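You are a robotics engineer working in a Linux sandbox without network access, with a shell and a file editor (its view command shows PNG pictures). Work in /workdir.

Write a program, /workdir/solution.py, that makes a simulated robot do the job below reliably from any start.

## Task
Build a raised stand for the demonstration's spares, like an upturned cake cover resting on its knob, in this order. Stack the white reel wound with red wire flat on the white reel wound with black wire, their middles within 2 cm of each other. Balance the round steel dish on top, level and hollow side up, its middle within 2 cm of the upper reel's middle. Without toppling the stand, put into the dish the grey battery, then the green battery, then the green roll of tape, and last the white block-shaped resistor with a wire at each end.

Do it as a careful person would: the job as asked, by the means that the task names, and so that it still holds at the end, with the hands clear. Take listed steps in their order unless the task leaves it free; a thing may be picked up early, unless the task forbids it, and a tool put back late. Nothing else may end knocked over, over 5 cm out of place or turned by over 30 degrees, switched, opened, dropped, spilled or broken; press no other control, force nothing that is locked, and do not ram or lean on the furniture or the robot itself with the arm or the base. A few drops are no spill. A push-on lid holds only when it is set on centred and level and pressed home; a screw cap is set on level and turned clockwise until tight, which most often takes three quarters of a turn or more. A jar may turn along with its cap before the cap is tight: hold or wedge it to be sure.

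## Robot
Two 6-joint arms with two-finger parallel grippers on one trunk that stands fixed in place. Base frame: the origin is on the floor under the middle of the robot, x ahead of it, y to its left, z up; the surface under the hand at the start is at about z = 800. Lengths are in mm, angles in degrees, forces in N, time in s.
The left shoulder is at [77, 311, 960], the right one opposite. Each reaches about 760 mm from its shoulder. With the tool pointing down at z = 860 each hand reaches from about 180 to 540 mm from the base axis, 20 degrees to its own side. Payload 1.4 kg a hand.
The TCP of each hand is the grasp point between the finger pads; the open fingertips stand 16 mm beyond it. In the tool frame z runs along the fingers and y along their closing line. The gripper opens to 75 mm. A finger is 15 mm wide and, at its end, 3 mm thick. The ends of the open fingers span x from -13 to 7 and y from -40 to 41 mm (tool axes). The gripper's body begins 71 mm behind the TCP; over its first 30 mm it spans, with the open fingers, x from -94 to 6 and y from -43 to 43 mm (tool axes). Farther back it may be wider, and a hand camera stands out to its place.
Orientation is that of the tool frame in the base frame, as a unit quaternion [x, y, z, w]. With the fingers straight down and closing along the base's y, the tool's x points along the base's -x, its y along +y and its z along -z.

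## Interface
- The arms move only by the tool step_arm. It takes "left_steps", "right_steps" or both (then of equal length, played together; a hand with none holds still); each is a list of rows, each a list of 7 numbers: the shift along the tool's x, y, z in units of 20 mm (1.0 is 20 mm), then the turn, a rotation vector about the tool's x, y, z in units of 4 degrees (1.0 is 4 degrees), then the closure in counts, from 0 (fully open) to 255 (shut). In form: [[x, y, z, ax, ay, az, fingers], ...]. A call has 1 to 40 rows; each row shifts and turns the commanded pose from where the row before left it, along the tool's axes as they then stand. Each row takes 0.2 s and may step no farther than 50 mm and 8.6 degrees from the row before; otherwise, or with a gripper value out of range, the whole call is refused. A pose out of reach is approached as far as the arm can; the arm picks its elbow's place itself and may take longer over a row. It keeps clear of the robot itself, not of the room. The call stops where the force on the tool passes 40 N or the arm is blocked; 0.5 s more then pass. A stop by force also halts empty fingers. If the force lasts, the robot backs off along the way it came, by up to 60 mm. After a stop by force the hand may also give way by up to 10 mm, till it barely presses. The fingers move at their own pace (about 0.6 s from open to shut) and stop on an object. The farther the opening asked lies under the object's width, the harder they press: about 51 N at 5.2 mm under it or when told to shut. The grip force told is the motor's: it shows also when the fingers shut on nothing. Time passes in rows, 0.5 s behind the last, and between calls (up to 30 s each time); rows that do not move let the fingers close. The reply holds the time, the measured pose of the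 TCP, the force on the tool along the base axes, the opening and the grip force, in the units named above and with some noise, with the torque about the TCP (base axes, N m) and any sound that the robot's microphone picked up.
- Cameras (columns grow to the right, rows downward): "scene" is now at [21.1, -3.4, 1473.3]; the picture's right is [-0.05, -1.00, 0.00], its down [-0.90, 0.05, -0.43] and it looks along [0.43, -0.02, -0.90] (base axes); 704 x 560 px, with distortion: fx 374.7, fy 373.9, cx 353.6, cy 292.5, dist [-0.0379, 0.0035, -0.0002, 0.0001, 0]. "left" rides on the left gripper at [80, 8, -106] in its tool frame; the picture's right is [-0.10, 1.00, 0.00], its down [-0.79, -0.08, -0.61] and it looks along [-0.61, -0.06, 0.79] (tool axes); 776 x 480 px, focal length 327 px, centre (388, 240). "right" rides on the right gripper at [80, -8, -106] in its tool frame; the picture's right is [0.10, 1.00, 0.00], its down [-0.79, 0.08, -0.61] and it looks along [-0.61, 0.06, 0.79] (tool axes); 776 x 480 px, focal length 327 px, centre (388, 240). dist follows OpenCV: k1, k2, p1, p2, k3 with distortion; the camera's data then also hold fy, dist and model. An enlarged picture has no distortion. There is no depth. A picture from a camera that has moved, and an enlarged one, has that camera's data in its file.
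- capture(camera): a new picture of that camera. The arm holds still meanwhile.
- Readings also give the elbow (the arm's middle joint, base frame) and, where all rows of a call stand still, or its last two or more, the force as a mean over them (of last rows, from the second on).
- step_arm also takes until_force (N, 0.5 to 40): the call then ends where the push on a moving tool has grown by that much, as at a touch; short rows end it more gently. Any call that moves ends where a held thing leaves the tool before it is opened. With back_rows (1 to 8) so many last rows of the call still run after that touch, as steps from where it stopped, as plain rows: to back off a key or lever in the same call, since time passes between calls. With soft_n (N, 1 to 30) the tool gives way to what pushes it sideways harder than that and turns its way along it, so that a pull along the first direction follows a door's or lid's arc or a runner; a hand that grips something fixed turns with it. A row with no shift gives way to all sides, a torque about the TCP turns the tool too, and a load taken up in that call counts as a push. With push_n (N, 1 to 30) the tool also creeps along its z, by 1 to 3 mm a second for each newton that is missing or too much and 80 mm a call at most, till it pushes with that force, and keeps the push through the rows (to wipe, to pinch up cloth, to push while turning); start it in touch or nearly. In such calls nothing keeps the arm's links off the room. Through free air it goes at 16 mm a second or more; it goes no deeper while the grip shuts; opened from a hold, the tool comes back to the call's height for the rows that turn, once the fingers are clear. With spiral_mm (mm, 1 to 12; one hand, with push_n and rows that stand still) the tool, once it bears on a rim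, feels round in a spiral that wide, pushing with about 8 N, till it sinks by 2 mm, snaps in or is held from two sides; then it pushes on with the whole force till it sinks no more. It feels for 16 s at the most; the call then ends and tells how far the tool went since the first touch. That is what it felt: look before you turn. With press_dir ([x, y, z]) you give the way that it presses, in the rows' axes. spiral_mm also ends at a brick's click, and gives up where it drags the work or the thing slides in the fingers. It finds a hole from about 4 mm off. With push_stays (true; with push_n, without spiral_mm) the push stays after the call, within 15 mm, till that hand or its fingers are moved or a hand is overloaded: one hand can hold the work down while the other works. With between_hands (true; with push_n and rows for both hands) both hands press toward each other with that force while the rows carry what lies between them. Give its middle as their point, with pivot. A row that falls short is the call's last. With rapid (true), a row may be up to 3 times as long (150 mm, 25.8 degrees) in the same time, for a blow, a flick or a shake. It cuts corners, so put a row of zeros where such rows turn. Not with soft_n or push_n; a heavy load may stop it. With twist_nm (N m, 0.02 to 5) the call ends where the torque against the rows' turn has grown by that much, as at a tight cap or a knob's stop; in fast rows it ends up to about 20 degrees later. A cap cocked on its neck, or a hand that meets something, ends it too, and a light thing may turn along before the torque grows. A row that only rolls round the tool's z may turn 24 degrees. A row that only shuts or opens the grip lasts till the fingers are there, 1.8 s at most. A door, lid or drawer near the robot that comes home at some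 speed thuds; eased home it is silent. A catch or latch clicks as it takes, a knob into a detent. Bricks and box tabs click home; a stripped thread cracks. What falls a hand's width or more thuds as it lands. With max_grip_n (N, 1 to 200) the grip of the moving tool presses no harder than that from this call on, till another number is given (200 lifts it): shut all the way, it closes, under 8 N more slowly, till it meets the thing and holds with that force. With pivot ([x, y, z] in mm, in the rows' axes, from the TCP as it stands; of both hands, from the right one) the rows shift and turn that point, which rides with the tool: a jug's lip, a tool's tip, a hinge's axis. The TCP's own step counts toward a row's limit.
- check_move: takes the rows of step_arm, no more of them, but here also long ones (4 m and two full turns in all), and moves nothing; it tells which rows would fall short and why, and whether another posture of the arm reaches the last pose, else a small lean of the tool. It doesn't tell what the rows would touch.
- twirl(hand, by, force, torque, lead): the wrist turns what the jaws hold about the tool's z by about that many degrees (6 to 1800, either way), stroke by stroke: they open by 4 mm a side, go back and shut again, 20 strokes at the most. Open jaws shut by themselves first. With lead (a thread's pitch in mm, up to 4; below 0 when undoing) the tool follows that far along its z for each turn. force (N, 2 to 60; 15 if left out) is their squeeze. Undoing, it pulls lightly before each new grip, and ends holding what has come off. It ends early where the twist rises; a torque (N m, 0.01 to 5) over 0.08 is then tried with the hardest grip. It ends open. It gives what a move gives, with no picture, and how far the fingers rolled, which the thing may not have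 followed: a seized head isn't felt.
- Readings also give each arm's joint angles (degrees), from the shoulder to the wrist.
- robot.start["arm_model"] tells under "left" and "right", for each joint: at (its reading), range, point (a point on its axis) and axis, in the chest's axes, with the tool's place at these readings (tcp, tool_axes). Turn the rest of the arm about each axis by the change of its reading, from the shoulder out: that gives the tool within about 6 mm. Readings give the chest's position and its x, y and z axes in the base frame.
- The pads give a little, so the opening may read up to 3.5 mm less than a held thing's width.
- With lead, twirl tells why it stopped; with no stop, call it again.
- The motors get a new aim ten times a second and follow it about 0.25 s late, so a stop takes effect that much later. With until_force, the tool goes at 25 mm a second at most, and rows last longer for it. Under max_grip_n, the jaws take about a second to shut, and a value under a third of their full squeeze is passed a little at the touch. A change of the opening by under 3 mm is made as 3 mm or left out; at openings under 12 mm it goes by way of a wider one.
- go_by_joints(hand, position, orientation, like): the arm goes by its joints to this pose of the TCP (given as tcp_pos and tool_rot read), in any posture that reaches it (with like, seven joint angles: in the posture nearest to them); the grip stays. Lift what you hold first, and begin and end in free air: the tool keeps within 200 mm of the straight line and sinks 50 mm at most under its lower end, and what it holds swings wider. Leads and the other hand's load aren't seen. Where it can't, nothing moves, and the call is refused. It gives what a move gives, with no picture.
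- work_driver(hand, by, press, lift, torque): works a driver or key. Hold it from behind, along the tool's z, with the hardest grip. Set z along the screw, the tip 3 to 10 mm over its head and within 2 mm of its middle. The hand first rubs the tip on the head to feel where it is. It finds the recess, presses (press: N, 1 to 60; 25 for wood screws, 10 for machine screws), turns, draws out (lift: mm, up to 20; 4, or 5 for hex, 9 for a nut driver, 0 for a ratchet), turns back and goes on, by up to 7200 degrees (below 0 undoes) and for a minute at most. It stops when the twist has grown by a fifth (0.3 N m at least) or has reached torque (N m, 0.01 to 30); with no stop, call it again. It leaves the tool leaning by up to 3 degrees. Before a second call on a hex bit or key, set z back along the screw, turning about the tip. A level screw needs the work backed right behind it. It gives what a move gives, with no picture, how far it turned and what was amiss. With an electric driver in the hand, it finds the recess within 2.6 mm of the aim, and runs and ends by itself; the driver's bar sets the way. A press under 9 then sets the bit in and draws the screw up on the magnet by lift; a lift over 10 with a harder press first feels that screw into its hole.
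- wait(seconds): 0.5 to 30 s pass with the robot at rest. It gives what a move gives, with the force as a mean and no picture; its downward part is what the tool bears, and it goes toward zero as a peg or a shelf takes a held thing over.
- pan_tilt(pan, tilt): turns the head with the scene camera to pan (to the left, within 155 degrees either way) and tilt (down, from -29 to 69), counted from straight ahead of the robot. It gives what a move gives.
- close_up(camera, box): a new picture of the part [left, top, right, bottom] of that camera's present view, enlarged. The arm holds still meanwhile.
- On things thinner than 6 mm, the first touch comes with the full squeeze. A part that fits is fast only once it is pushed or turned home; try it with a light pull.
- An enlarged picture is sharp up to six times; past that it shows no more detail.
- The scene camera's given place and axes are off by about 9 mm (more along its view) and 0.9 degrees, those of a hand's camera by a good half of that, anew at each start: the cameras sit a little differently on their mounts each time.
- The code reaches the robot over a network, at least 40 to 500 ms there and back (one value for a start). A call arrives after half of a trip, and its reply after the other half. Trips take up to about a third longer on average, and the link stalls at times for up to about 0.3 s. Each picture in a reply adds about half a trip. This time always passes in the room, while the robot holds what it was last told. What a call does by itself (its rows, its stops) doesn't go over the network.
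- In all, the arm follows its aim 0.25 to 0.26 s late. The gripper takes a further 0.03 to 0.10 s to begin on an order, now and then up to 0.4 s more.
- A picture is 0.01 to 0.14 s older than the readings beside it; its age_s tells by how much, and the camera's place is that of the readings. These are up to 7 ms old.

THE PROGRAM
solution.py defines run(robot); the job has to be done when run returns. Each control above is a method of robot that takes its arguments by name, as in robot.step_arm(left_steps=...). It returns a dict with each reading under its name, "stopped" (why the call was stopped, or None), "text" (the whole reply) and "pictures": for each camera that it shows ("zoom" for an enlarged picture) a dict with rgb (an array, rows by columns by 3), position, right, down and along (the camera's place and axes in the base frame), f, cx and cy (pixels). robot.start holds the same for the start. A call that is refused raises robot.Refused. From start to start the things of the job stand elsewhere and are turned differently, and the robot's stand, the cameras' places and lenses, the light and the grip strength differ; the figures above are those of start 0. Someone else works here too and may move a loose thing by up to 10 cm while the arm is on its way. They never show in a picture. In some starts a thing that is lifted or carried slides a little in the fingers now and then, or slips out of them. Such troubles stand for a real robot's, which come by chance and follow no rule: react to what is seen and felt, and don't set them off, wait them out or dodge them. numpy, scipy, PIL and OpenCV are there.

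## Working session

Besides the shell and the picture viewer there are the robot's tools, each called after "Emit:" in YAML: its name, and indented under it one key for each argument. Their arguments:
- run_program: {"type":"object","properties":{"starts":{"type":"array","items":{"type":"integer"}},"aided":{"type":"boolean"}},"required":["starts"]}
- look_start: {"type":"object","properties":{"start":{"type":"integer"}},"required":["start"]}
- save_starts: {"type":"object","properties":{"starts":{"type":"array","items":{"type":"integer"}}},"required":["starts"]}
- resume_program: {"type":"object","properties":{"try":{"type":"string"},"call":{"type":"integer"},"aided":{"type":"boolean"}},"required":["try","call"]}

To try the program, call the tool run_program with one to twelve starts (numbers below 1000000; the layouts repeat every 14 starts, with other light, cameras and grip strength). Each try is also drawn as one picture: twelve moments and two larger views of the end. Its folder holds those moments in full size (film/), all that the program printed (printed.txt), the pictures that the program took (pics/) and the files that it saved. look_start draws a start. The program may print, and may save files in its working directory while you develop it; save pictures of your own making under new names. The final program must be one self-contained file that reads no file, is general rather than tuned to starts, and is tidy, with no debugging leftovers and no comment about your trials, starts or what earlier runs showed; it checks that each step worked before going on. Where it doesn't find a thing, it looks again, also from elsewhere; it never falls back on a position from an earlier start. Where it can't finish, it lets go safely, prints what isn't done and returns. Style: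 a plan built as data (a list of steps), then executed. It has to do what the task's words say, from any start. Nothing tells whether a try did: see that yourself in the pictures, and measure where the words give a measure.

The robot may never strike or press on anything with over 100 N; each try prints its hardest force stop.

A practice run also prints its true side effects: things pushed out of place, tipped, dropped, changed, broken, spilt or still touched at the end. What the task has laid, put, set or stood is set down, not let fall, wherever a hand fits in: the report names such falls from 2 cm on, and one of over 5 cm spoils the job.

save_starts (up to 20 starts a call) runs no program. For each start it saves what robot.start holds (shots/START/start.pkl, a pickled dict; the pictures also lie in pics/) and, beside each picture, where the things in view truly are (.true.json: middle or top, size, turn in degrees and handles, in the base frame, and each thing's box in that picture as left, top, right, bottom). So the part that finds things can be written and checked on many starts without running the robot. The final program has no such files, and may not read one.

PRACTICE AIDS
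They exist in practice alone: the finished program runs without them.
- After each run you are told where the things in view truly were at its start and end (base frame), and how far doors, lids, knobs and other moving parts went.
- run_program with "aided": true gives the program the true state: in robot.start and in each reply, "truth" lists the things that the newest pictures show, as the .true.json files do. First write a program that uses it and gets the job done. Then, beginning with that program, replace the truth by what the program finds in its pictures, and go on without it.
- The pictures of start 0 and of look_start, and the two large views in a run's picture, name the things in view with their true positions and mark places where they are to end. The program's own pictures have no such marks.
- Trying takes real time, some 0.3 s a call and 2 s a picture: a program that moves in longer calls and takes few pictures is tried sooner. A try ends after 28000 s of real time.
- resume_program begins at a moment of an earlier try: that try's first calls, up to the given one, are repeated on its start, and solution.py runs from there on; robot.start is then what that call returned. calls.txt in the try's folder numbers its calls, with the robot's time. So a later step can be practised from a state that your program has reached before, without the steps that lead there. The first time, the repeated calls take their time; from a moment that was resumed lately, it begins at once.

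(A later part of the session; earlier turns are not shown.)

```bash
cd /workdir && cat src/d_vision.py
```

```text
# ---------------------------------------------------------------- pictures

def ramp(value, low, high):
    return np.clip((value - low) / (high - low), 0, 1).astype(np.float32)


def camera_pose(picture):
    axes = np.column_stack([picture[axis] for axis in ("right", "down", "along")])
    return Pose(picture["position"], squared_up(axes))


class View:
    """An undistorted picture, its colours measured against those of the bench top."""

    def __init__(self, picture, camera):
        self.camera = camera
        self.f = picture["f"]
        self.centre = np.array([picture["cx"], picture["cy"]]) - 0.5
        self.rgb = picture["rgb"].astype(np.float32)
        self.size = np.array(self.rgb.shape[1::-1])
        self.clear = np.ones(self.rgb.shape[:2], np.uint8)
        smooth = cv2.GaussianBlur(self.rgb, (0, 0), 0.7)
        r, g, b = cv2.split(smooth / self.bench_colour())
        self.bright = (r + g + b) / 3
        self.warm, self.green, red = (excess / (self.bright + 0.1) for excess in (r - b, g - (r + b) / 2, r - g))
        # Whatever isn't the bench is warmer, greener or, where the picture burns out, much brighter.
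        tint = np.max([self.warm, self.green, (self.bright - 1.3) / 3], 0)
        self.channels = {"bright": self.bright / 4, "green": g - (r + b) / 2, "tint": np.minimum(tint, 0.25) * 2,
                         "any": np.log(cv2.merge([r, g, b]) + 0.25) / 2}
        green, red = ramp(self.green, 0.15, 0.3), ramp(red, 0.35, 0.6)
        plain = ramp(tint, 0.05, 0.11) * (1 - green) * (1 - red)
        self.colours = {"other": ramp(np.maximum(tint, -self.warm - 0.1), 0.06, 0.13), "green": green, "red": red,
                        "white": plain * np.maximum(ramp(self.bright, 1.45, 1.8), ramp(smooth.min(2), 210, 240)),
                        "grey": plain * (1 - ramp(self.bright, 1.7, 2.1)) * ramp(self.bright, 0.45, 0.65)}

    def against_steel(self, region):
        """Measure the colours against the steel in a region instead: the spares are less warm, or brighter."""
        steel = region & (self.green < 0.08)
        cool = np.percentile(self.warm[steel], 75) - self.warm
        light = self.bright - max(1.5, np.percentile(self.bright[steel], 70))
        white = ramp(light, 0.1, 0.4) * region
        grey = ramp(cool, 0.07, 0.18) * (1 - ramp(self.green, 0.03, 0.08)) * (1 - white) * region
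        self.colours = {"white": white, "grey": grey, "green": ramp(self.green, 0.25, 0.4) * ramp(cool, 0.1, 0.16)}
        self.channels.update(green=cool.astype(np.float32), tint=np.maximum(cool * 2, light / 2).astype(np.float32))

    def bench_colour(self):
        """The bench top is the bluest of the large areas."""
        pixels = cv2.blur(self.rgb, (5, 5))[::4, ::4].reshape(-1, 3) + 1
        r, g, b = np.log(pixels).T
        usable = (pixels.min(1) > 25) & (pixels.max(1) < 240) & (abs(g - (r + b) / 2) < 0.12)
        usable &= b - r < 0.45
        if usable.sum() < 100:
            return np.median(pixels, 0)
        blue = (b - r)[usable]
        return np.median(pixels[usable][abs(blue - np.percentile(blue, 85) + 0.02) < 0.05], 0)

    def project(self, points):
        local = self.camera.pose.inverse()(points)
        return self.centre + self.f * local[..., :2] / np.maximum(local[..., 2:], 1.0)

    def shows(self, point, margin=0):
        pixel = self.project(point)
        return bool((pixel > -margin).all() and (pixel < self.size + margin).all())

    def on_level(self, pixel, level):
        """Where a pixel's ray meets a level plane."""
        eye = self.camera.pose
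        ray = eye.R @ np.r_[(pixel - self.centre) / self.f, 1]
        return eye.p + ray * (level - eye.p[2]) / ray[2]

    def sample(self, image, pixels):
        pixels = np.clip(pixels, -10, 5000).astype(np.float32)
        return cv2.remap(image, pixels[..., 0], pixels[..., 1], cv2.INTER_LINEAR)

    def region(self, points, grow=0):
        """Mask of what the convex hull of the points covers."""
        mask = np.zeros_like(self.clear)
        hull = cv2.convexHull(np.clip(self.project(points), -9000, 9000).astype(np.int32))
        cv2.fillConvexPoly(mask, hull, 1)
        if grow:
            cv2.polylines(mask, [hull], True, int(grow > 0), 2 * abs(grow))
        return mask > 0

    def hide(self, points, grow=5):
        self.clear[self.region(points, grow)] = 0

    def trace(self, outline, pose):
        """Points along the outline as seen from here, with their pixels and outward normals."""
        points = pose(outline.points)
        pixels = self.project(points)
        order = cv2.convexHull(pixels.astype(np.float32), returnPoints=False)[:, 0]
        order = np.r_[order, order[0]]
        points, pixels = points[order], pixels[order]
        sides = np.diff(pixels, axis=0)
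        run = np.r_[0, np.cumsum(np.linalg.norm(sides, axis=1) + 1e-6)]
        count = int(np.clip(run[-1] / 4, 8, 120))
        at = (np.arange(count) + 0.5) * run[-1] / count
        side = np.searchsorted(run, at) - 1
        share = ((at - run[side]) / np.diff(run)[side])[:, None]
        points = points[side] * (1 - share) + points[side + 1] * share
        normals = sides[side][:, ::-1] * [1, -1] / np.diff(run)[side, None]
        return points, self.project(points), normals

    def contrast(self, pixels, normals, step):
        """How plainly the colour changes across these pixels, from 0 to 1."""
        outside, inside = (self.sample(self.channels["any"], pixels + k * normals) for k in (step, -step))
        return np.tanh(np.linalg.norm(outside - inside, axis=2) / 0.07)

    def edges(self, outline, pose, reach):
        """For each point of the outline: how far out the picture's edge is, if it is found at all."""
        points, pixels, normals = self.trace(outline, pose)
        steps = np.arange(-reach - 2, reach + 2.1, 0.5)
        lines = pixels[:, None] + steps[:, None] * normals[:, None]
        along = normals[:, None, ::-1] * [-1, 1]
        channel = outline.fine if outline.fine and reach <= 3 else outline.channel
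        profile = sum(self.sample(self.channels[channel], lines + k * along) for k in (-1.5, 0, 1.5))
        rise = ndimage.gaussian_filter1d(profile / 3, 1.6, axis=1, order=1)[:, 3:-3] * 2
        fall = np.linalg.norm(rise, axis=2) if channel == "any" else -outline.sign * rise
        steps = steps[3:-3]
        peak = (fall[:, 1:-1] >= fall[:, :-2]) & (fall[:, 1:-1] > fall[:, 2:]) & (fall[:, 1:-1] > 0.018)
        merit = peak * fall[:, 1:-1] / (1 + (steps[1:-1] / reach) ** 2)
        best, rows = merit.argmax(1) + 1, np.arange(len(points))
        before, top, after = (fall[rows, best + k] for k in (-1, 0, 1))
        offset = steps[best] + 0.25 * (before - after) / np.minimum(before - 2 * top + after, -1e-9)
        visible = self.sample(self.clear, lines).min(1) > 0
        return points, pixels + np.clip(offset, -99, 99)[:, None] * normals, normals, visible, merit.max(1) > 0


def fit(sightings, reaches=(8, 5, 3, 2, 2)):
    """Move cameras and bodies until the outlines lie on the edges; a sighting is (view, body)."""
    bodies = list({id(b): b for view, body in sightings for b in (view.camera, body)}.values())
    column = {id(body): 6 * k for k, body in enumerate(bodies)}
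    traces = [(view, body, outline) for view, body in sightings for outline in body.outlines]
    slack = np.r_[np.concatenate([body.slack for body in bodies]), np.full(len(traces), 0.4)]
    free = slack > 0
    swell = np.zeros(len(traces))
    for reach in reaches:
        found = []
        for view, body, outline in traces:
            points, *rest = view.edges(outline, body.pose, reach)
            found.append((body.pose.inverse()(points), *rest))
        for _ in range(3):
            off = np.r_[np.concatenate([body.pose.minus(body.prior) for body in bodies]), swell]
            stiffness = np.where(free, 1 / np.maximum(slack, 1e-6) ** 2, 0)
            normal, pull = np.diag(stiffness), -stiffness * off
            tally = {id(body): np.zeros(3) for body in bodies}
            for k, ((view, body, _), (local, edge, normals, visible, hit)) in enumerate(zip(traces, found)):
                points, camera = body.pose(local), view.camera.pose
                miss = ((edge - view.project(points)) * normals).sum(1) - swell[k]
                x = camera.inverse()(points)
                slope = np.c_[normals, -(normals * x[:, :2]).sum(1) / x[:, 2]] * view.f / x[:, 2:]
                slope = slope @ camera.R.T
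                rows = np.zeros((len(points), len(slack)))
                for who, sign in ((body, 1), (view.camera, -1)):
                    lever = np.radians(np.cross(points - who.pose.p, slope))
                    rows[:, column[id(who)]:column[id(who)] + 6] = sign * np.c_[slope, lever]
                rows[:, 6 * len(bodies) + k] = 1
                weight = visible * hit / (1 + (miss / (0.3 * reach)) ** 2) ** 2
                normal += rows.T @ (rows * weight[:, None])
                pull += rows.T @ (weight * miss)
                tally[id(body)] += (visible & hit & (abs(miss) < 1.3)).sum(), visible.sum(), len(visible)
            step = np.zeros(len(slack))
            step[free] = np.linalg.solve(normal[np.ix_(free, free)], pull[free])
            for k, body in enumerate(bodies):
                body.pose = body.pose.moved(step[6 * k:6 * k + 3], step[6 * k + 3:6 * k + 6])
            swell += step[6 * len(bodies):]
    for body in bodies:
        good, visible, total = tally[id(body)]
        body.match, body.seen = good / max(visible, 1), visible / max(total, 1)


def search(view, shape, centre, half, foot=TABLE, count=3):
    """The likeliest poses of a shape that rests at height `foot`, within `half` (x, y) of `centre`."""
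    cell = 3.0 if shape is DISH else 1.5
    margin = shape.half[0] + 18
    xs, ys = (np.arange(c - h - margin, c + h + margin, cell) for c, h in zip(centre, half))
    level = foot + shape.height * (1.0 if shape.round else 0.6)
    pixels = view.project(np.stack(np.broadcast_arrays(xs[:, None], ys, level), -1))
    known = view.sample(view.clear, pixels).astype(np.float32)
    own = view.sample(view.colours[shape.colour], pixels) * known
    alone = not shape.round and shape.colour != "green" and "other" in view.colours
    alien = view.sample(view.colours["other"], pixels) * known if alone else own
    span = np.arange(-int(margin / cell), int(margin / cell) + 1) * cell
    dx, dy = np.meshgrid(span, span, indexing="ij")

    def mean(image, kernel):
        kernel = kernel.astype(np.float32) / kernel.sum()
        cover = cv2.filter2D(known, -1, kernel, borderType=cv2.BORDER_CONSTANT)
        return cv2.filter2D(image, -1, kernel, borderType=cv2.BORDER_CONSTANT) / (cover + 1e-3), cover

    yaws = [0] if shape.round else list(range(0, 180, 10))
    scores = []
    for yaw in yaws:
        c, s, _ = heading(yaw)
        if shape.round:
            out = np.hypot(dx, dy) - shape.half[0]
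        else:
            out = np.maximum(abs(c * dx + s * dy) - shape.half[0], abs(c * dy - s * dx) - shape.half[1])
        hollow = (out < -10) & (shape is TAPE)
        inside, cover = mean(own, (out < -1) & ~hollow)
        around, _ = mean(alien, (out > 5) & (out < 12) | hollow & (out < -15))
        scores.append((inside - around) * ramp(cover, 0.3, 0.7))
    scores = np.array(scores)
    score, poses = scores.max(0), []
    while len(poses) < count and score.max() > 0.3:
        i, j = np.unravel_index(score.argmax(), score.shape)
        poses.append((float(score[i, j]), Pose((xs[i], ys[j], foot), turn(UP * yaws[scores[:, i, j].argmax()]))))
        score = np.where(np.hypot(xs[:, None] - xs[i], ys - ys[j]) < 1.3 * shape.half[0], 0, score)
    return poses


def search_near(view, shape, pose, window, least=0.4):
    """The shape's likeliest pose within a window round this one; None if nothing like it is there."""
    guesses = [guess for score, guess in search(view, shape, pose.p[:2], (window, window), pose.p[2]) if score > least]
    return next((guess for guess in guesses if length(guess.p - pose.p) < 1.5 * window), None)


def fit_mount(picture, nominal, opening):
    """Where a hand's camera really sits on the tool, from the fingertips in its picture; or None."""
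    camera = Body(nominal, (6, 6, 6, 0.4, 0.4, 0.4))
    view = View(picture, camera)
    fingers = Body(Pose(), outlines=[Outline(end, "bright", -1) for end in both_fingers(FINGER_END, opening)])
    traces = [view.trace(outline, fingers.pose) for outline in fingers.outlines]
    points, normals = (np.vstack([trace[k] for trace in traces]) for k in (0, 2))
    shifts = block(*[np.arange(-15, 15.1, 1.25)] * 3)
    pixels = view.project(points - shifts[:, None])
    light = np.log(view.channels["bright"] + 0.03)
    contrast = view.sample(light, pixels + 2.5 * normals) - view.sample(light, pixels - 2.5 * normals)
    camera.pose = nominal.moved(shifts[np.clip(contrast, -0.3, 0.3).sum(1).argmax()])
    fit([(view, fingers)], (4, 3, 2, 2))
    return camera.pose if fingers.match > 0.45 else None
```

```bash
cd /workdir && cat src/e_arm.py src/f_bench.py
```

```text
# ---------------------------------------------------------------- the arms

class Trouble(Exception):
    """A step went wrong in a way that another try may mend."""


class Chain:
    """An arm's joints, from the robot's own model of it."""
    WEIGHTS = np.array([1, 1, 1, 3, 3, 3.0])

    def __init__(self, model, chest):
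        self.used = [k for k, axis in enumerate(model["axis"]) if length(axis) > 0.5]
        self.at, axes, points, limits = (np.array(model[key])[self.used] for key in ("at", "axis", "point", "range"))
        self.axes = axes @ chest.R.T / np.linalg.norm(axes, axis=1)[:, None]
        self.points = chest(points)
        self.low, self.high = limits.T
        self.tool = chest @ Pose(model["tcp"], squared_up(np.transpose(model["tool_axes"])))
        self.base = self.points[0]

    def forward(self, joints):
        """The tool's pose, and how it changes with each joint."""
        frame, axes, points = Pose(), [], []
        for R, axis, point in zip(turn(self.axes * (joints - self.at)[:, None]), self.axes, self.points):
            axes.append(frame.R @ axis)
            points.append(frame(point))
            frame = frame @ Pose(point - R @ point, R)
        tool = frame @ self.tool
        return tool, np.c_[np.radians(np.cross(axes, tool.p - np.array(points))), axes].T

    def solve(self, target):
        """Joint angles for a pose, whatever the joints' limits; None if the arm is too short."""
        swing = wrapped(bearing(target.p - self.base) - bearing(self.tool.p - self.base))
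        joints = self.at.copy()
        joints[0] += swing * np.sign(self.axes[0, 2])
        joints[-1] += wrapped(tool_yaw(target.R) - tool_yaw(self.tool.R) - swing) * np.sign(self.axes[-1, 2])
        joints[-1] = wrapped(joints[-1])
        for _ in range(14):
            tool, slope = self.forward(joints)
            miss, slope = target.minus(tool) * self.WEIGHTS, slope * self.WEIGHTS[:, None]
            if length(miss) < 0.05:
                return joints
            step = np.linalg.solve(slope.T @ slope + 0.01 * np.eye(6), slope.T @ miss)
            joints = joints + step * min(1, 25 / abs(step).max())
        return None


def between(start, end, share, base):
    """A pose on the way from one to the other; the tool turns the way that the wrist allows."""
    yaws, tilts = [], []
    for pose in (start, end):
        outward = bearing(pose.p - base)
        yaws.append(outward + wrapped(tool_yaw(pose.R) - outward))
        tilts.append(turn_of(turn(-UP * yaws[-1]) @ pose.R @ DOWN))
    yaw, tilt, place = (a + (b - a) * share for a, b in (yaws, tilts, (start.p, end.p)))
    return Pose(place, turn(UP * yaw) @ turn(tilt) @ DOWN)


@dataclass
class Load:
    """A held thing: its pose in the tool's frame, the grip on it and the pose it was taken from."""
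    name: str
    in_hand: Pose
    grip: "Grip"
    home: Pose

    def __post_init__(self):
        self.as_taken = self.in_hand

    @property
    def shape(self):
        return SHAPES[self.name]


class Arm:
    """One arm. `pose` is the tool's true pose: the reading, put right by the joints' known errors."""

    def __init__(self, robot, side):
        start = robot.start
        self.robot, self.side = robot, side
        chest = Pose(start["chest position"], squared_up(np.transpose(start["chest axes"])))
        self.chain = Chain(start["arm_model"][side], chest)
        self.errors = np.zeros(6)
        self.read(start)
        self.command, self.adrift = self.reading, False
        self.mount = self.reading.inverse() @ camera_pose(start["pictures"][side])
        self.mount_known = False
        self.sighted = None
        self.aperture = FULL_OPENING
        self.load = None

    def read(self, reply):
        side = self.side
        self.reading = Pose(reply[f"{side}_tcp_pos"], Rotation.from_quat(reply[f"{side}_tool_rot"]).as_matrix())
        self.joints = np.array(reply[f"{side}_joint angles"])[self.chain.used]
        self.opening = reply[f"{side}_gripper_width"]

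    @property
    def pose(self):
        true, told = (self.chain.forward(q)[0] for q in (self.joints + self.errors, self.joints))
        return true @ told.inverse() @ self.reading

    @property
    def holding(self):
        return self.load is not None and self.opening > 0.8

    def learn(self, seen):
        """Adopt the joint errors that put the tool where it was seen to be."""
        weights = np.array([3, 3, 3, 10, 10, 10.0])
        for _ in range(4):
            slope = self.chain.forward(self.joints + self.errors)[1] * weights[:, None]
            miss = seen.minus(self.pose) * weights
            self.errors += np.linalg.solve(slope.T @ slope + 0.5 * np.eye(6), slope.T @ miss)
        self.sighted = seen

    def strain(self, target):
        """How awkward a pose is for this arm; infinite if it is out of reach."""
        joints = self.chain.solve(target)
        if joints is None:
            return np.inf
        joints = joints - self.errors
        spare = np.minimum(joints - self.chain.low, self.chain.high - joints)
        elbow = joints[2] - self.chain.low[2] - 30
        if spare.min() < 3 or elbow < 0:
            return np.inf
        return (np.maximum(0, 15 - spare) / 8).sum() + max(0, 30 - elbow) / 12 + (joints[-1] / 70) ** 2

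    def within_reach(self, target):
        """The pose, with the fingers tipped outward as far as it takes to reach it."""
        hinge = np.cross(heading(bearing(target.p - self.chain.base)), UP)
        for extra in range(0, 40, 3):
            tipped = target.moved(np.zeros(3), hinge * extra)
            if self.strain(tipped) < np.inf:
                return tipped
        return target

    def as_told(self, target):
        """What the readings say when the tool truly is at this pose."""
        joints = self.chain.solve(target)
        if joints is None:
            joints = self.joints + self.errors
        return self.chain.forward(joints - self.errors)[0] @ self.chain.forward(joints)[0].inverse() @ target

    def play(self, poses, rest=1, **options):
        """Command these poses, one a row, then stand still."""
        closure = int(round(255 * (1 - np.clip(self.aperture / FULL_OPENING, 0, 1))))
        rows = []
        for pose in [*poses, *[None] * rest]:
            step = Pose() if pose is None else self.command.inverse() @ pose
            rows.append([*map(float, np.r_[step.p / 20, turn_of(step.R) / 4]), closure])
            self.command = pose or self.command
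        for first in range(0, len(rows), 40):
            reply = self.robot.step_arm(**{f"{self.side}_steps": rows[first:first + 40]}, **options)
            self.read(reply)
            if reply["stopped"]:
                self.command, self.adrift = self.reading, True
                raise Trouble(f"the {self.side} arm stopped: {reply['stopped']}")

    def go(self, *targets, speed=130.0):
        """Move through true poses in straight lines, easing in and out of each."""
        poses, start = [], self.command
        for end in map(self.as_told, targets):
            middle = between(start, end, 0.5, self.chain.base)
            far = max(length(end.p - start.p) / speed, 2 * length(middle.minus(start)[3:]) / 26)
            count = int(np.ceil(far / 0.2)) + 1
            pace = np.minimum(1.0, np.minimum(np.arange(count), np.arange(count)[::-1]) + 0.5)
            poses += [between(start, end, share, self.chain.base) for share in np.cumsum(pace) / pace.sum()]
            start = end
        self.play(poses)

    def settle(self, target, within=1.0):
        """Work the command against the joints' friction until the tool is at the pose.

        Returns True if it came down on something first; it then presses no more than it did at that touch.
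        """
        aim = self.as_told(target)
        moving = self.command, self.reading
        for _ in range(6):
            miss = aim.minus(self.reading)
            if length(miss[:3]) < within and length(miss[3:]) < 0.8 * within:
                break
            lead = self.command.moved(0.88 * miss[:3], 0.7 * miss[3:]).minus(aim)
            self.glide(aim.moved(np.clip(lead[:3], -16, (16, 16, 28)), np.clip(lead[3:], -4, 4)))
            if abs(self.reading.p[2] - moving[1].p[2]) > 0.7:
                moving = self.command, self.reading
            elif self.command.p[2] < moving[0].p[2] - 5 and self.command.p[2] < self.reading.p[2] - 9:
                self.glide(moving[0])
                return True
        return False

    def glide(self, command):
        """Shift the command slowly by a short way."""
        step = command.minus(self.command)
        count = int(max(length(step[:3]) / 8, length(step[3:]) / 3)) + 1
        self.play([self.command.moved(*np.split(step * (k + 1) / count, 2)) for k in range(count)])

    def grip(self, aperture, force=200):
        self.aperture = aperture
        self.play([], rest=3, max_grip_n=force)

    def park(self):
        """Stand aside, high above the bench and out of the head camera's way."""
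        outward = np.sign(self.chain.base[1])
        target = Pose(np.r_[self.chain.base[:2] + (160, 250 * outward), TABLE + 200], tool_axes(50 * outward, 10))
        if length(target.p - self.pose.p) > 40:
            above = self.within_reach(self.pose.moved(UP * max(0, TABLE + 160 - self.pose.p[2])))
            self.go(above)
            self.aperture = FULL_OPENING
            self.go(target, speed=200)
        if self.adrift:
            self.command, self.adrift = self.as_told(target), False
            orientation = Rotation.from_matrix(self.command.R).as_quat()
            self.read(self.robot.go_by_joints(hand=self.side, position=self.command.p.tolist(),
                                              orientation=orientation.tolist()))


# ---------------------------------------------------------------- the map of the bench

WORK_CENTRE, WORK_HALF = (450.0, 0.0), (230.0, 570.0)
HEAD_TILT = 58
# The heights at which a thing may stand while the stand is built.
LEVELS = {"red reel": (TABLE, TABLE + REEL.height), "dish": (TABLE, TABLE + 2 * REEL.height)}


def distance_to(shape, pose, points):
    """Distance of points from a thing; below zero inside it."""
    x, y, z = pose.inverse()(points).T
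    if shape is DISH:
        flat, gaps = np.c_[np.hypot(x, y), z], []
        for start, run in zip(DISH_PROFILE, np.diff(DISH_PROFILE, axis=0)):
            share = np.clip((flat - start) @ run / (run @ run), 0, 1)
            gaps.append(np.linalg.norm(flat - start - share[:, None] * run, axis=1) - 1)
        return np.min(gaps, 0)
    sides = [np.hypot(x, y) - shape.half[0]] if shape.round else [abs(x) - shape.half[0], abs(y) - shape.half[1]]
    out = np.array([*sides, abs(z - shape.height / 2) - shape.height / 2])
    gap = np.linalg.norm(np.maximum(out, 0), axis=0) + np.minimum(out.max(0), 0)
    if shape.wires:
        gap = np.minimum(gap, np.linalg.norm([np.maximum(abs(x) - shape.reach, 0), y, z - shape.height / 2], axis=0))
    return gap


def upright(pose, shape, rise=0):
    """A body for a thing that stands or lies on a level top, whose height is known to within `rise`."""
    return Body(pose, (10, 10, rise, 0, 0, 0 if shape.round else 10), shape.outlines)


def wire_is_red(view, pose):
    winding = view.region(pose(np.vstack([ring(22, 2), ring(22, 22)]))) & ~view.region(pose(ring(27, 24)), 1)
    winding &= view.clear > 0
    return winding.sum() > 10 and view.colours["red"][winding].mean() > 0.25


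def levelled(view, shape, pose, level):
    """The pose on a level top that looks the same from this view."""
    top = view.on_level(view.project(pose(shape.height * UP)), level + shape.height)
    return Pose(top - shape.height * UP, turn(UP * pose.yaw))


def identify(name, view, guess):
    """The fitted body if the named thing is at about this pose in the view, else None."""
    shape = SHAPES[name]
    if not shape.round and not (guess := search_near(view, shape, guess, 15, least=0.65)):
        return None
    body = upright(guess, shape, rise=10)
    fit([(view, body)], (12, 8, 5, 3, 2))
    if body.match < 0.55 or body.seen < 0.4:
        return None
    if shape is REEL and wire_is_red(view, body.pose) != (name == "red reel"):
        return None
    return upright(levelled(view, shape, body.pose, guess.p[2]), shape)


def agrees(view, shape, body):
    """Whether a picture bears out a fitted body. A long thing's sides fit even if it has shifted along them."""
    if body.match < 0.45 or body.seen < 0.15:
        return False
    ends = view.project(body.pose(block((-21, -19, -17, 17, 19, 21), (-2, 0, 2), (shape.height - 1,)))).reshape(2, -1, 2)
    bare = view.sample(view.clear, ends) * (1 - view.sample(view.colours["other"], ends))
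    return shape.round or bare.mean(1).max() < 0.85


def find_level(name, view, guess):
    """The fitted body of a thing that may be raised or askew: its size in the picture tells its height."""
    shape, tilt = SHAPES[name], 15 if name == "dish" else 0
    free = Body(guess, (40, 40, 40, tilt, tilt, 0), shape.outlines)
    fit([(view, free)], (30, 20, 12, 8, 5, 3, 2) if shape is DISH else (12, 8, 5, 3, 2))
    level = min(LEVELS[name], key=lambda level: abs(level - free.pose.p[2]))
    if abs(level - free.pose.p[2]) < 12 and free.pose.tilt < 5:
        return identify(name, view, levelled(view, shape, free.pose, level))
    return free if shape is DISH and free.match > 0.6 else None


class Bench:
    """Where the things are, as the head camera shows them."""

    def __init__(self, robot, arms):
        self.robot, self.arms = robot, arms
        self.things = {}
        self.carried = set()
        self.clutter = np.zeros((0, 2))
        self.bare = np.zeros((0, 2))
        self.head_error = None
        robot.pan_tilt(pan=0, tilt=HEAD_TILT)
        picture = robot.capture(camera="scene")["pictures"]["scene"]
        self.head = View(picture, Body(camera_pose(picture)))

    def close_up(self, points):
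        """An enlarged head camera picture that takes in the points, with the hands masked."""
        pixels, size = self.head.project(points), self.head.size
        low, high = pixels.min(0) - 6, pixels.max(0) + 6
        half = size * np.clip(((high - low) / size).max(), 1 / 6, 1) / 2
        middle = np.clip((low + high) / 2, half, size - half)
        box = [int(value) for value in (*(middle - half), *(middle + half))]
        picture = self.robot.close_up(camera="scene", box=box)["pictures"]["zoom"]
        view = View(picture, Body(camera_pose(picture) @ (self.head_error or Pose())))
        for arm in self.arms:
            for part in hand_parts(arm.opening):
                view.hide(arm.pose(part), int(view.f / 150))
        return view

    def close_up_of(self, shape, pose):
        return self.close_up(pose(shape.hull * (1.25, 1.25, 1)))

    def overview(self):
        """Three enlarged pictures that cover the bench in front of the robot, and the patch that each is for."""
        (x, y), (deep, wide) = WORK_CENTRE, WORK_HALF
< truncated lines 328-335 >
... {}
        for name in SHAPES:
            before = last.get(name)
            if pose := self.under_stand(name, before):
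                self.things[name] = pose
            elif name in inside and before and before.p[2] > TABLE + 5:
                self.things[name] = inside[name]
            elif sighting := self.find(name, tiles, before):
                self.things[name], sightings[name] = sighting[1].pose, sighting
            elif name in inside:
                self.things[name] = inside[name]
            elif name in SPARES and before and self.dish_may_hide(name, before):
                self.things[name] = before
            if name == "dish" and name in self.things:
                inside = self.look_into_dish()
        if self.head_error is None and len(sightings) > 3:
            self.calibrate_head(sightings)
        self.chart(tiles)

    def look_into_dish(self):
        """The poses of those spares that a hand has carried and that now show on the dish's floor."""
        dish, names = self.things["dish"], [name for name in SHAPES if name in SPARES and name in self.carried]
        if not names:
            return {}
        view = self.close_up_of(DISH, dish)
        view.against_steel(view.region(dish(ring(70, DISH.height))))
        return {name: pose for name in names if (pose := self.find_in_dish(name, view))}

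    def under_stand(self, name, last):
        """The pose of a reel that bears the next part of the stand, and so is hidden by it."""
        above = {"red reel": "dish", "black reel": "red reel"}.get(name)
        if above not in self.things or abs(self.things[above].p[2] - LEVELS[above][1]) > 1:
            return None
        below = Pose(self.things[above].p - REEL.height * UP)
        return last if last and length(last.p - below.p) < 25 else below

    def guesses(self, name, tiles, last):
        """Poses worth a closer look: where the thing last was, then where the overview shows its like."""
        shape = SHAPES[name]
        if last and (name in LEVELS or last.p[2] < TABLE + 1):
            yield last
        found = [guess for view, centre, half in tiles for guess in search(view, shape, centre, half)]
        for _, guess in sorted(found, key=lambda guess: -guess[0])[:5]:
            if self.room(guess(shape.height / 2 * UP)[None]) > 2:
                seen = (identify(name, view, guess) for view, _, _ in tiles if view.shows(guess.p))
                body = next(filter(None, seen), None)
                if body or shape is DISH:
                    yield body.pose if body else guess

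    def find(self, name, tiles, last):
        """A close-up that shows the thing, and its body fitted there; None if it isn't found."""
        for guess in self.guesses(name, tiles, last):
            view = self.close_up_of(SHAPES[name], guess)
            for other, pose in self.things.items():
                view.hide(pose(SHAPES[other].hull), 0)
            raised = name in LEVELS and self.head_error is not None
            body = (find_level if raised else identify)(name, view, guess)
            if body:
                return view, body
        return None

    def find_in_dish(self, name, view):
        """The pose of a spare on the dish's floor, or None."""
        shape, floor = SHAPES[name], self.things["dish"](DISH_FLOOR * UP)
        for score, guess in search(view, shape, floor[:2], (45, 45), floor[2]):
            body = upright(guess, shape)
            fit([(view, body)], (12, 8, 5, 4))
            if body.match > 0.35 and score + body.match > 1 and length(body.pose.p - floor) < DISH_INNER - shape.half[1]:
                view.hide(body.pose(shape.outlines[0].points), 0)
                return body.pose
        return None

    def dish_may_hide(self, name, pose):
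        """Whether a thing lies in the dish or, for the head camera, a good part of it behind the dish."""
        if "dish" not in self.things:
            return False
        thing = self.head.region(pose(SHAPES[name].hull))
        return (thing & self.head.region(self.things["dish"](DISH.hull))).sum() > 0.3 * thing.sum()

    def chart(self, tiles):
        """Note which spots of the bench top are bare, and which bear things that aren't the job's."""
        (x, y), (deep, wide), cell = WORK_CENTRE, WORK_HALF, 5
        spots = np.stack(np.meshgrid(np.arange(x - deep, x + deep, cell), np.arange(y - wide, y + wide, cell),
                                     TABLE, indexing="ij"), -1)[:, :, 0]
        known, taken = np.zeros((2, *spots.shape[:2]), bool)
        for view, _, _ in tiles:
            other = view.colours["other"].copy()
            for name, pose in self.things.items():
                other[view.region(pose(SHAPES[name].hull), 6)] = 0
            pixels = view.project(spots)
            clear = view.sample(view.clear, pixels) > 0
            known |= clear
            taken |= clear & (view.sample(cv2.blur(other, (5, 5)), pixels) > 0.5)
        patches = ndimage.label(taken | ~known)[0]
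        off_bench = np.isin(patches, patches[0]) & (patches > 0)
        self.clutter = spots[taken & ~off_bench][:, :2]
        self.bare = spots[ndimage.distance_transform_edt(np.pad(known & ~taken, 1))[1:-1, 1:-1] * cell > 55][:, :2]

    def calibrate_head(self, sightings):
        """The things' known sizes give the head camera's height and tilt over the bench."""
        told = self.head.camera.pose
        camera = Body(told, (6, 6, 10, 1, 1, 0.01))
        for view, body in sightings.values():
            view.camera = camera
            body.slack = np.array(body.slack) * 5
        fit(list(sightings.values()), (10, 7, 5, 3, 2, 2))
        self.head_error = told.inverse() @ camera.pose
        self.things.update({name: body.pose for name, (_, body) in sightings.items()})

    def gaps(self, points, but=()):
        """The distance of each point from the nearest of the job's things."""
        gaps = [distance_to(SHAPES[name], pose, points) for name, pose in self.things.items() if name not in but]
        return np.min([*gaps, np.full(len(points), np.inf)], 0)

    def room(self, points, but=()):
        return self.gaps(points, but).min()

    def room_over_clutter(self, points, height=30):
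        low = points[points[:, 2] < TABLE + height, :2]
        if not len(low) or not len(self.clutter):
            return np.inf
        return cKDTree(self.clutter).query(low)[0].min()

    def rests_on(self, name, support, within):
        """Whether a thing stands level on another, with their middles so close."""
        if not {name, support} <= self.things.keys():
            return False
        step = self.things[name].p - self.things[support].p
        return self.things[name].tilt < 3 and abs(step[2] - SHAPES[support].height) < 3 and length(step[:2]) < within

    def in_dish(self, name):
        if name not in SPARES or not {name, "dish"} <= self.things.keys():
            return False
        local = self.things["dish"].inverse()(self.things[name].p)
        return length(local[:2]) < DISH_INNER and DISH_FLOOR / 2 < local[2] < DISH.height

    def covered(self, name):
        """Whether a thing lies under or in another, so that it is no good as a landmark."""
        return self.in_dish(name) or any(self.rests_on(other, name, 30) for other in LEVELS)


# ---------------------------------------------------------------- the hands' cameras

class Eyes:
    """Finds a hand's place in the map, and the place of what it holds."""

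    def __init__(self, robot, bench):
        self.robot, self.bench = robot, bench

    def view(self, arm):
        picture = self.robot.capture(camera=arm.side)["pictures"][arm.side]
        if not arm.mount_known and arm.opening > 25 and not arm.load:
            mount = fit_mount(picture, arm.mount, arm.opening)
            arm.mount, arm.mount_known = mount or arm.mount, mount is not None
        tool = arm.pose
        view = View(picture, Body(tool @ arm.mount))
        for part in hand_parts(arm.opening)[:-2]:
            view.hide(tool(part), 4 if arm.mount_known else 20)
        return view

    def measure_load(self, arm, view):
        """Fit the held thing's pose in the hand: it can slide along the pads and swing between them."""
        load, shape = arm.load, arm.load.shape
        camera, view.camera = view.camera, Body(arm.mount)
        in_hand, match = (self.fit_round_load if shape.round else self.fit_long_load)(load, view)
        view.camera = camera
        if match > 0.55:
            load.in_hand = in_hand
        return match

    def fit_round_load(self, load, view):
        shape, pads, best = load.shape, Pose(load.in_hand.inverse().p), None
        outlines = [Outline(pads.inverse()(o.points), o.channel, o.sign) for o in shape.outlines]
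        slack = (5, 4, 5, 8, 8, 8) if shape is DISH else (3, 0.5, 3, 1.5, 4, 1.5)
        for swing in block((0, -8, 8), (0, -12, 12), (0, -8, 8)) if shape is DISH else block((0,), (0, -15, 15), (0,)):
            body = Body((load.in_hand @ pads).moved(np.zeros(3), swing), slack, outlines)
            fit([(view, body)], (24, 16, 10, 6, 4, 3, 2))
            if best is None or body.match > best.match + 0.05:
                best = body
            if best.match > 0.75:
                break
        return best.pose @ pads.inverse(), best.match

    def fit_long_load(self, load, view):
        """Only its ends tell where it is. A swing is hard to make out, so it counts as the sinking of an end."""
        taken, shape, best = load.as_taken, load.shape, (0, load.in_hand)
        points, _, normals = view.trace(shape.outlines[0], taken)
        middle = taken(shape.height / 2 * UP)
        slides = block(np.arange(-8, 8.1, 0.5), (0,), np.arange(-8, 4.1, 0.5))
        for swing in (0, -8, 8, -16, 16, -26, 26):
            swung = (points - middle) @ turn((0, swing, 0)).T + middle
            contrast = view.contrast(view.project(swung + (slides @ taken.R.T)[:, None]), normals, 1.2)
            score = contrast.mean(1) - 0.008 * np.linalg.norm(slides, axis=1) - 0.004 * abs(swing)
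            if score.max() > best[0]:
                sunk = shape.half[0] * abs(np.sin(np.radians(swing)))
                best = (score.max(), taken @ Pose(slides[score.argmax()] - sunk * UP))
        return best[::-1]

    def sight(self, arm, wanted=None):
        """Look through a hand's camera and fix the hand's place by the things that it shows.

        The wanted thing's place in the map gives way a little to the picture. Returns the names of the things seen.
        """
        bench, view = self.bench, self.view(arm)
        tool, camera = arm.pose, view.camera
        if arm.load:
            self.measure_load(arm, view)
            view.hide((tool @ arm.load.in_hand)(arm.load.shape.hull), 4)
        if arm.sighted is None:
            shift, twist = 10, 4
        else:
            change = tool.minus(arm.sighted)
            travel = length(change[:3]) + 2 * length(change[3:])
            shift, twist = 1 + travel / 120, 0.35 + travel / 500
        camera.slack = (shift,) * 3 + (twist,) * 3
        marks = self.landmarks(view, wanted)
        starts = [camera.prior, self.roughly(view, marks, 12 + 12 * twist)]
        seen, bodies = max((self.align(view, start, marks, wanted) for start in starts),
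                           key=lambda fitted: sum(body.match * body.seen for body in fitted[1].values()))
        if bodies:
            arm.learn(seen @ arm.mount.inverse())
        if wanted in bodies:
            bench.things[wanted] = bodies[wanted].pose
        return set(bodies)

    def landmarks(self, view, wanted):
        """The mapped things that a view should show well: near, from above and with nothing in front."""
        eye, marks, in_front = view.camera.pose.p, {}, np.zeros_like(view.clear, bool)
        for name, pose in sorted(self.bench.things.items(), key=lambda thing: length(thing[1].p - eye)):
            shape, far = SHAPES[name], length(pose.p - eye)
            if self.bench.covered(name) or not view.shows(pose.p, 150 if shape is DISH else 60):
                continue
            region = view.region(pose(shape.hull))
            steep = eye[2] - pose.p[2] - shape.height > 0.17 * far
            if name == wanted or far < 450 and steep and (region & in_front).sum() < 0.25 * region.sum():
                marks[name] = pose
            in_front |= region
        return marks

    def roughly(self, view, marks, window):
        """The camera's pose that lays the mapped things over the like patches of colour near them."""
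        camera, mapped, pixels = view.camera, [], []
        for name, pose in marks.items():
            if guess := search_near(view, SHAPES[name], pose, window):
                top = SHAPES[name].height * 0.8 * UP
                mapped.append(pose.p + top)
                pixels.append(view.project(guess.p + top))

        def misses(change):
            camera.pose = camera.prior.moved(change[:3], change[3:])
            return np.r_[(view.project(mapped) - pixels).ravel() / 2.5, change / camera.slack]

        change = least_squares(misses, np.zeros(6), loss="soft_l1").x if mapped else np.zeros(6)
        return camera.prior.moved(change[:3], change[3:])

    def align(self, view, start, marks, wanted):
        """Fit the camera to the things' edges; returns its pose and the bodies that agree with the picture."""
        view.camera.pose, bodies = start, {}
        for name, pose in marks.items():
            shape, give = SHAPES[name], 1.5 if name == wanted else 0.8
            bodies[name] = Body(pose, (give, give, 0, 0, 0, 0 if shape.round else 3 * give), shape.outlines)
        for reaches in ((14, 10, 7, 5, 3), (3, 2, 2)):
            if bodies:
                fit([(view, body) for body in bodies.values()], reaches)
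            bodies = {name: body for name, body in bodies.items() if agrees(view, SHAPES[name], body)}
        return view.camera.pose, bodies

    def watch_dish(self, arm):
        """Fix the hand's place by the dish in it, with the head camera: the dish hides the stand from the hand's."""
        body = Body(arm.pose @ arm.load.in_hand, (3, 3, 2, 0.7, 0.7, 0), DISH.outlines)
        fit([(self.bench.close_up_of(DISH, body.pose), body)], (30, 20, 12, 8, 5, 3, 2))
        if body.match * body.seen > 0.25:
            arm.learn(body.pose @ arm.load.in_hand.inverse())
        return body.match * body.seen

    def look_for(self, arm, name):
        """Search all that a hand's camera shows of the bench for a thing; returns whether it was found."""
        bench, shape = self.bench, SHAPES[name]
        self.sight(arm)
        view = self.view(arm)
        for _, guess in search(view, shape, arm.pose.p[:2], (260, 260), count=6):
            if bench.room(guess(shape.height / 2 * UP)[None]) > 2 and (body := identify(name, view, guess)):
                bench.things[name] = body.pose
                return True
        return False
```

```bash
cd /workdir && cat src/g_plan.py
```

```text
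# ---------------------------------------------------------------- choosing grips and places

# Seats on the dish's floor, as (ahead, across, yaw): the batteries side by side, the tape opposite
# them and the resistor across their near ends.
OUTER_SEAT, INNER_SEAT, TAPE_SEAT, RESISTOR_SEAT = (7, 38.5, 0), (7, 17, 0), (6, -25.5, 90), (-35, 0, 90)


@dataclass
class Grip:
    """A way to hold a thing: the tool in the thing's frame, and the openings before and after."""
    tool: Pose
    width: float
    wide: float
    loose: float
    cost: float


def lowest_tip(tool, opening):
    return tool(np.vstack(both_fingers(FINGER[:16], opening)))[:, 2].min()


def grips(shape):
    """The grips for a shape: the pads on its middle, the fingertips just above what it rests on."""
    up_the_pad = -np.array([np.sin(np.radians(FINGER_SLANT)), 0, np.cos(np.radians(FINGER_SLANT))])
    if shape is DISH:
        for lean in (10, 20, 30):
            for sign in (1, -1):
                axes = tool_axes(0, lean, -sign * DISH_SLOPE)
                pad = np.array([0, sign * 69.5, 30])
                yield Grip(Pose(pad - axes @ (TIP + 10 * up_the_pad), axes), 3, 28, 32, abs(lean - 17) / 10)
        return
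    width = 2 * shape.half[1]
    wide = min(width + 18, FULL_OPENING)
    tip_gap = 5 if shape.round else 1.5
    for lean in (10, 16, 22, 28, 34, 40):
        for side in (0,) if shape.round else (0, -7, 7, -13, 13):
            axes = tool_axes(0, lean, side)
            tool = Pose(shape.height / 2 * UP - axes @ TIP, axes)
            depth = (lowest_tip(tool, wide) - tip_gap) / (axes @ up_the_pad)[2]
            if depth > (0.5 if shape is RESISTOR else 1.5) or side == 0:
                cost = abs(lean - 20) / 12 + abs(side) / 4
                yield Grip(tool.moved(-depth * axes @ up_the_pad), width, wide, wide if shape is REEL else width + 6, cost)


def yaws_about(outward, step=15):
    return [outward + turned for turned in range(-105, 106, step)]


def crowding(room, wanted, least):
    """The cost of having less room than wanted."""
    return np.inf if room < least else 6 * (max(0, wanted - room) / (wanted - least)) ** 2


@dataclass
class Spot:
    """A pose to leave a thing in, and what speaks against it."""
    pose: Pose
    cost: float = 0.0


def rest_on(spot, name, in_hand, opening):
    """The tool's pose that rests a held thing in a spot, with the opened fingertips no lower than it."""
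    shape = SHAPES[name]
    tool = spot @ in_hand.inverse()
    foot = spot(shape.height / 2 * UP)[2] - shape.height / 2
    return tool.moved(UP * max(0, foot + 0.5 - lowest_tip(tool, opening)))


class Planner:
    """Finds the hand, the grip and the turn of the wrist that leave the most room and reach to spare."""

    def __init__(self, bench):
        self.bench = bench
        self.tried = []

    def hand_room(self, tool, opening, but):
        """Room round a hand that comes down to this pose from above."""
        points = hand_points(opening)
        swept = np.vstack([lifted(tool, rise)(points) for rise in (0, 3, 12, 25, 40, 60, 80)])
        above_bench = swept[len(FINGER) * 2:len(points), 2].min() - TABLE
        return min(self.bench.room(swept, but), above_bench)

    def wall_room(self, tool, opening):
        """Room between the fingers and the wall of the dish."""
        dish = self.bench.things["dish"]
        x, y, z = dish.inverse()(tool(hand_points(opening))).T
        wall = DISH_INNER + (z - DISH_FLOOR) / 4
        return np.hypot(wall - np.hypot(x, y), np.maximum(z - DISH.height, 0)).min() * np.sign(
            (wall - np.hypot(x, y))[z < DISH.height].min(initial=1))

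    def cost(self, arm, tool, opening, name, into_dish=False):
        if into_dish:
            cost = crowding(self.wall_room(tool, opening), 13, 5)
            if cost < np.inf:
                cost += crowding(self.hand_room(tool, 2 * SHAPES[name].half[1], [name, "dish"]), 4, 0.5) / 3
        else:
            cost = crowding(self.hand_room(tool, opening, [name]), 16, 4)
        if cost < np.inf:
            cost += arm.strain(tool.moved(12 * UP))
        if cost < np.inf and (name == "dish" or into_dish):
            cost += arm.strain(tool.moved(45 * UP))
        if cost < np.inf:
            cost += min(crowding(self.bench.room_over_clutter(tool(hand_points(opening))), 15, 0), 6)
        return cost

    def blindness(self, arm, tool, name):
        """The cost of having the dish between the hand's camera and the thing that it goes for."""
        things = self.bench.things
        if name == "dish" or "dish" not in things:
            return 0
        points, rim = things[name](SHAPES[name].hull), things["dish"](DISH.height * UP)
        hidden = 0
        for rise in (65, 25, 0):
            rays = lifted(tool, rise)(arm.mount.p) - points
            gaps = [np.hypot(*(points + rays * ((z - points[:, 2]) / rays[:, 2])[:, None] - rim)[:, :2].T) - radius
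                    for z, radius in ((rim[2], DISH.reach), (rim[2] - 32, DISH_INNER))]
            hidden = max(hidden, np.mean(np.min(gaps, 0) < 4))
        return 12 * hidden if hidden < 0.6 else np.inf

    def take_cost(self, arm, name, grip, frame):
        tool = frame @ grip.tool
        cost = grip.cost + self.cost(arm, tool, grip.wide, name)
        if cost < np.inf:
            cost += self.blindness(arm, tool, name)
            cost += 3 * sum(side == arm.side and length(tool.minus(before)) < 30 for side, before in self.tried)
        return cost

    def take_at(self, arm, name, grip):
        """The cheapest way to use this grip on a thing: the cost, and the thing's frame for it."""
        pose = self.bench.things[name]
        yaws = np.array(yaws_about(bearing(pose.p - arm.chain.base))) - pose.yaw if SHAPES[name].round else (0, 180)
        frames = [pose @ Pose(R=turn(UP * yaw)) for yaw in yaws]
        return min(((self.take_cost(arm, name, grip, frame), frame) for frame in frames), key=lambda option: option[0])

    def leave_at(self, arm, name, grip, spots, support, limit=np.inf):
        """The cheapest of the spots for a thing held with this grip, if any costs less than the limit."""
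        best = (limit, None)
        for spot in sorted(spots, key=lambda spot: spot.cost):
            if spot.cost >= best[0]:
                break
            tool = rest_on(spot.pose, name, grip.tool.inverse(), grip.loose)
            cost = spot.cost + self.cost(arm, tool, grip.loose, name, support == "dish")
            if name == "dish":
                # On the near side of the dish, the hand would hide it from the head camera.
                cost += 4 * max(0, 0.2 - heading(bearing(tool.p - spot.pose.p)) @ heading(bearing(spot.pose.p)))
            best = min(best, (cost, spot), key=lambda option: option[0])
        return best

    def choose(self, name, support):
        """The arm, grip, frame and spot for taking a thing to its support; None if there is no way."""
        options = [(*self.take_at(arm, name, grip), arm, grip) for arm in self.bench.arms
                   if length((self.bench.things[name].p - arm.chain.base)[:2]) < 720 for grip in grips(SHAPES[name])]
        best, spots = (np.inf, None), {}
        for cost, frame, arm, grip in sorted(options, key=lambda option: option[0]):
            if cost >= best[0]:
                break
            if arm not in spots:
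                spots[arm] = self.spots(arm, name, support)
            further, spot = self.leave_at(arm, name, grip, spots[arm], support, best[0] - cost)
            if spot:
                best = (cost + further, (arm, grip, frame, spot.pose))
        return best[1]

    def spots(self, arm, name, support):
        """Where a thing may be left: in the dish, on another thing or, with no support, aside on the bench."""
        if support == "dish":
            return self.in_dish(arm, name) + self.on_pile(arm, name)
        return self.on_top(arm, support) if support else self.aside(arm, name)

    def on_top(self, arm, support):
        place = self.bench.things[support].p + SHAPES[support].height * UP
        return [Spot(Pose(place, turn(UP * yaw))) for yaw in yaws_about(bearing(place - arm.chain.base))]

    def aside(self, arm, name):
        """Bare spots of the bench that are clear of the stand and handy for the hand nearest to it."""
        bench, found = self.bench, []
        stand = bench.things.get("black reel", bench.things[name]).p
        builder = min(bench.arms, key=lambda arm: length(stand - arm.chain.base))
        for place in np.c_[bench.bare, np.full(len(bench.bare), TABLE)][::7]:
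            reaches = [length((place - one.chain.base)[:2]) for one in (arm, builder)]
            clear = bench.room(place[None], [name]) > SHAPES[name].reach + 35
            if clear and length((place - stand)[:2]) > 165 and 270 < min(reaches):
                cost = length(place - bench.things[name].p) / 100 + max(0, max(reaches) - 450) / 20
                found.append(Spot(Pose(place, turn(UP * bearing(place - arm.chain.base))), cost))
        return sorted(found, key=lambda spot: spot.cost)[:200]

    def seats(self, arm, name):
        """Where a spare would best lie, so as to leave room for those yet to come."""
        bench, dish = self.bench, self.bench.things["dish"]
        outward = bearing(dish.p - arm.chain.base)
        laid = [bench.things[other] for other in SPARES[:2] if other != name and bench.in_dish(other)]
        if laid:
            offset = sum(pose.p - dish.p for pose in laid)
            yaw = laid[0].yaw + (180 if offset @ heading(laid[0].yaw) < 0 else 0)
            layouts = [(yaw, np.sign(offset @ heading(yaw + 90)))]
        else:
            layouts = [(outward + turned, side) for turned in (-45, -30, 30, 45) for side in (1, -1)]
        ahead, across, turned = {"tape": TAPE_SEAT, "resistor": RESISTOR_SEAT}.get(name, INNER_SEAT if laid else OUTER_SEAT)
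        return [Pose(dish.p + turn(UP * yaw) @ (ahead, side * across, DISH_FLOOR), turn(UP * (yaw + turned)))
                for yaw, side in layouts]

    def in_dish(self, arm, name):
        """Free spots on the dish's floor, the nearer to a seat the better."""
        bench, shape, found = self.bench, SHAPES[name], []
        dish, skin, axis = bench.things["dish"], shape.skin, Pose(shape.height / 2 * UP)
        steps = np.array([0, 2, -2, 4, -4, 7, -7, 12, -12, 20, -20, 30, -30, 45, -45, 60, -60, 70, -70])
        for seat in self.seats(arm, name):
            for shift in block(steps, steps, (0,)):
                for turned in (0, -15, 15, -30, 30, -60, 60, 90) if shape.round else (0, -8, 8):
                    pose = Pose(seat(shift), seat.R @ turn(UP * turned))
                    points = pose(skin)
                    cost = crowding(DISH_INNER - np.hypot(*(points - dish.p)[:, :2].T).max(), 8, 3) / 2
                    if cost < np.inf:
                        cost += crowding(bench.room(points, but=[name, "dish"]), 6, 1) / 2
                    if cost < np.inf:
                        found.append(Spot(pose, cost + np.sqrt(length(shift)) + (0 if shape.round else abs(turned) / 8)))
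        rolls = (0, -10, 10) if name in SPARES[:2] else (0,)
        return [Spot(spot.pose @ axis @ Pose(R=turn(UP * flip) @ turn((roll, 0, 0))) @ axis.inverse(), spot.cost + abs(roll) / 20)
                for spot in sorted(found, key=lambda spot: spot.cost)[:60] for roll in rolls for flip in (0, 180)]

    def on_pile(self, arm, name):
        """Spots on top of the tallest things in the dish, for when its floor is too full."""
        bench, dish = self.bench, self.bench.things["dish"]
        tops = [bench.things[other].p + SHAPES[other].height * UP for other in SPARES if bench.in_dish(other)]
        if not tops:
            return []
        offset = np.mean([top for top in tops if top[2] > np.max(tops, 0)[2] - 2], 0) - dish.p
        offset[:2] *= min(1, (DISH_INNER - 5 - SHAPES[name].reach) / length(offset[:2]))
        return [Spot(Pose(dish.p + offset, turn(UP * yaw)), 10 + 3 * abs(np.cos(np.radians(yaw - bearing(offset)))))
                for yaw in yaws_about(bearing(dish.p - arm.chain.base))]
```

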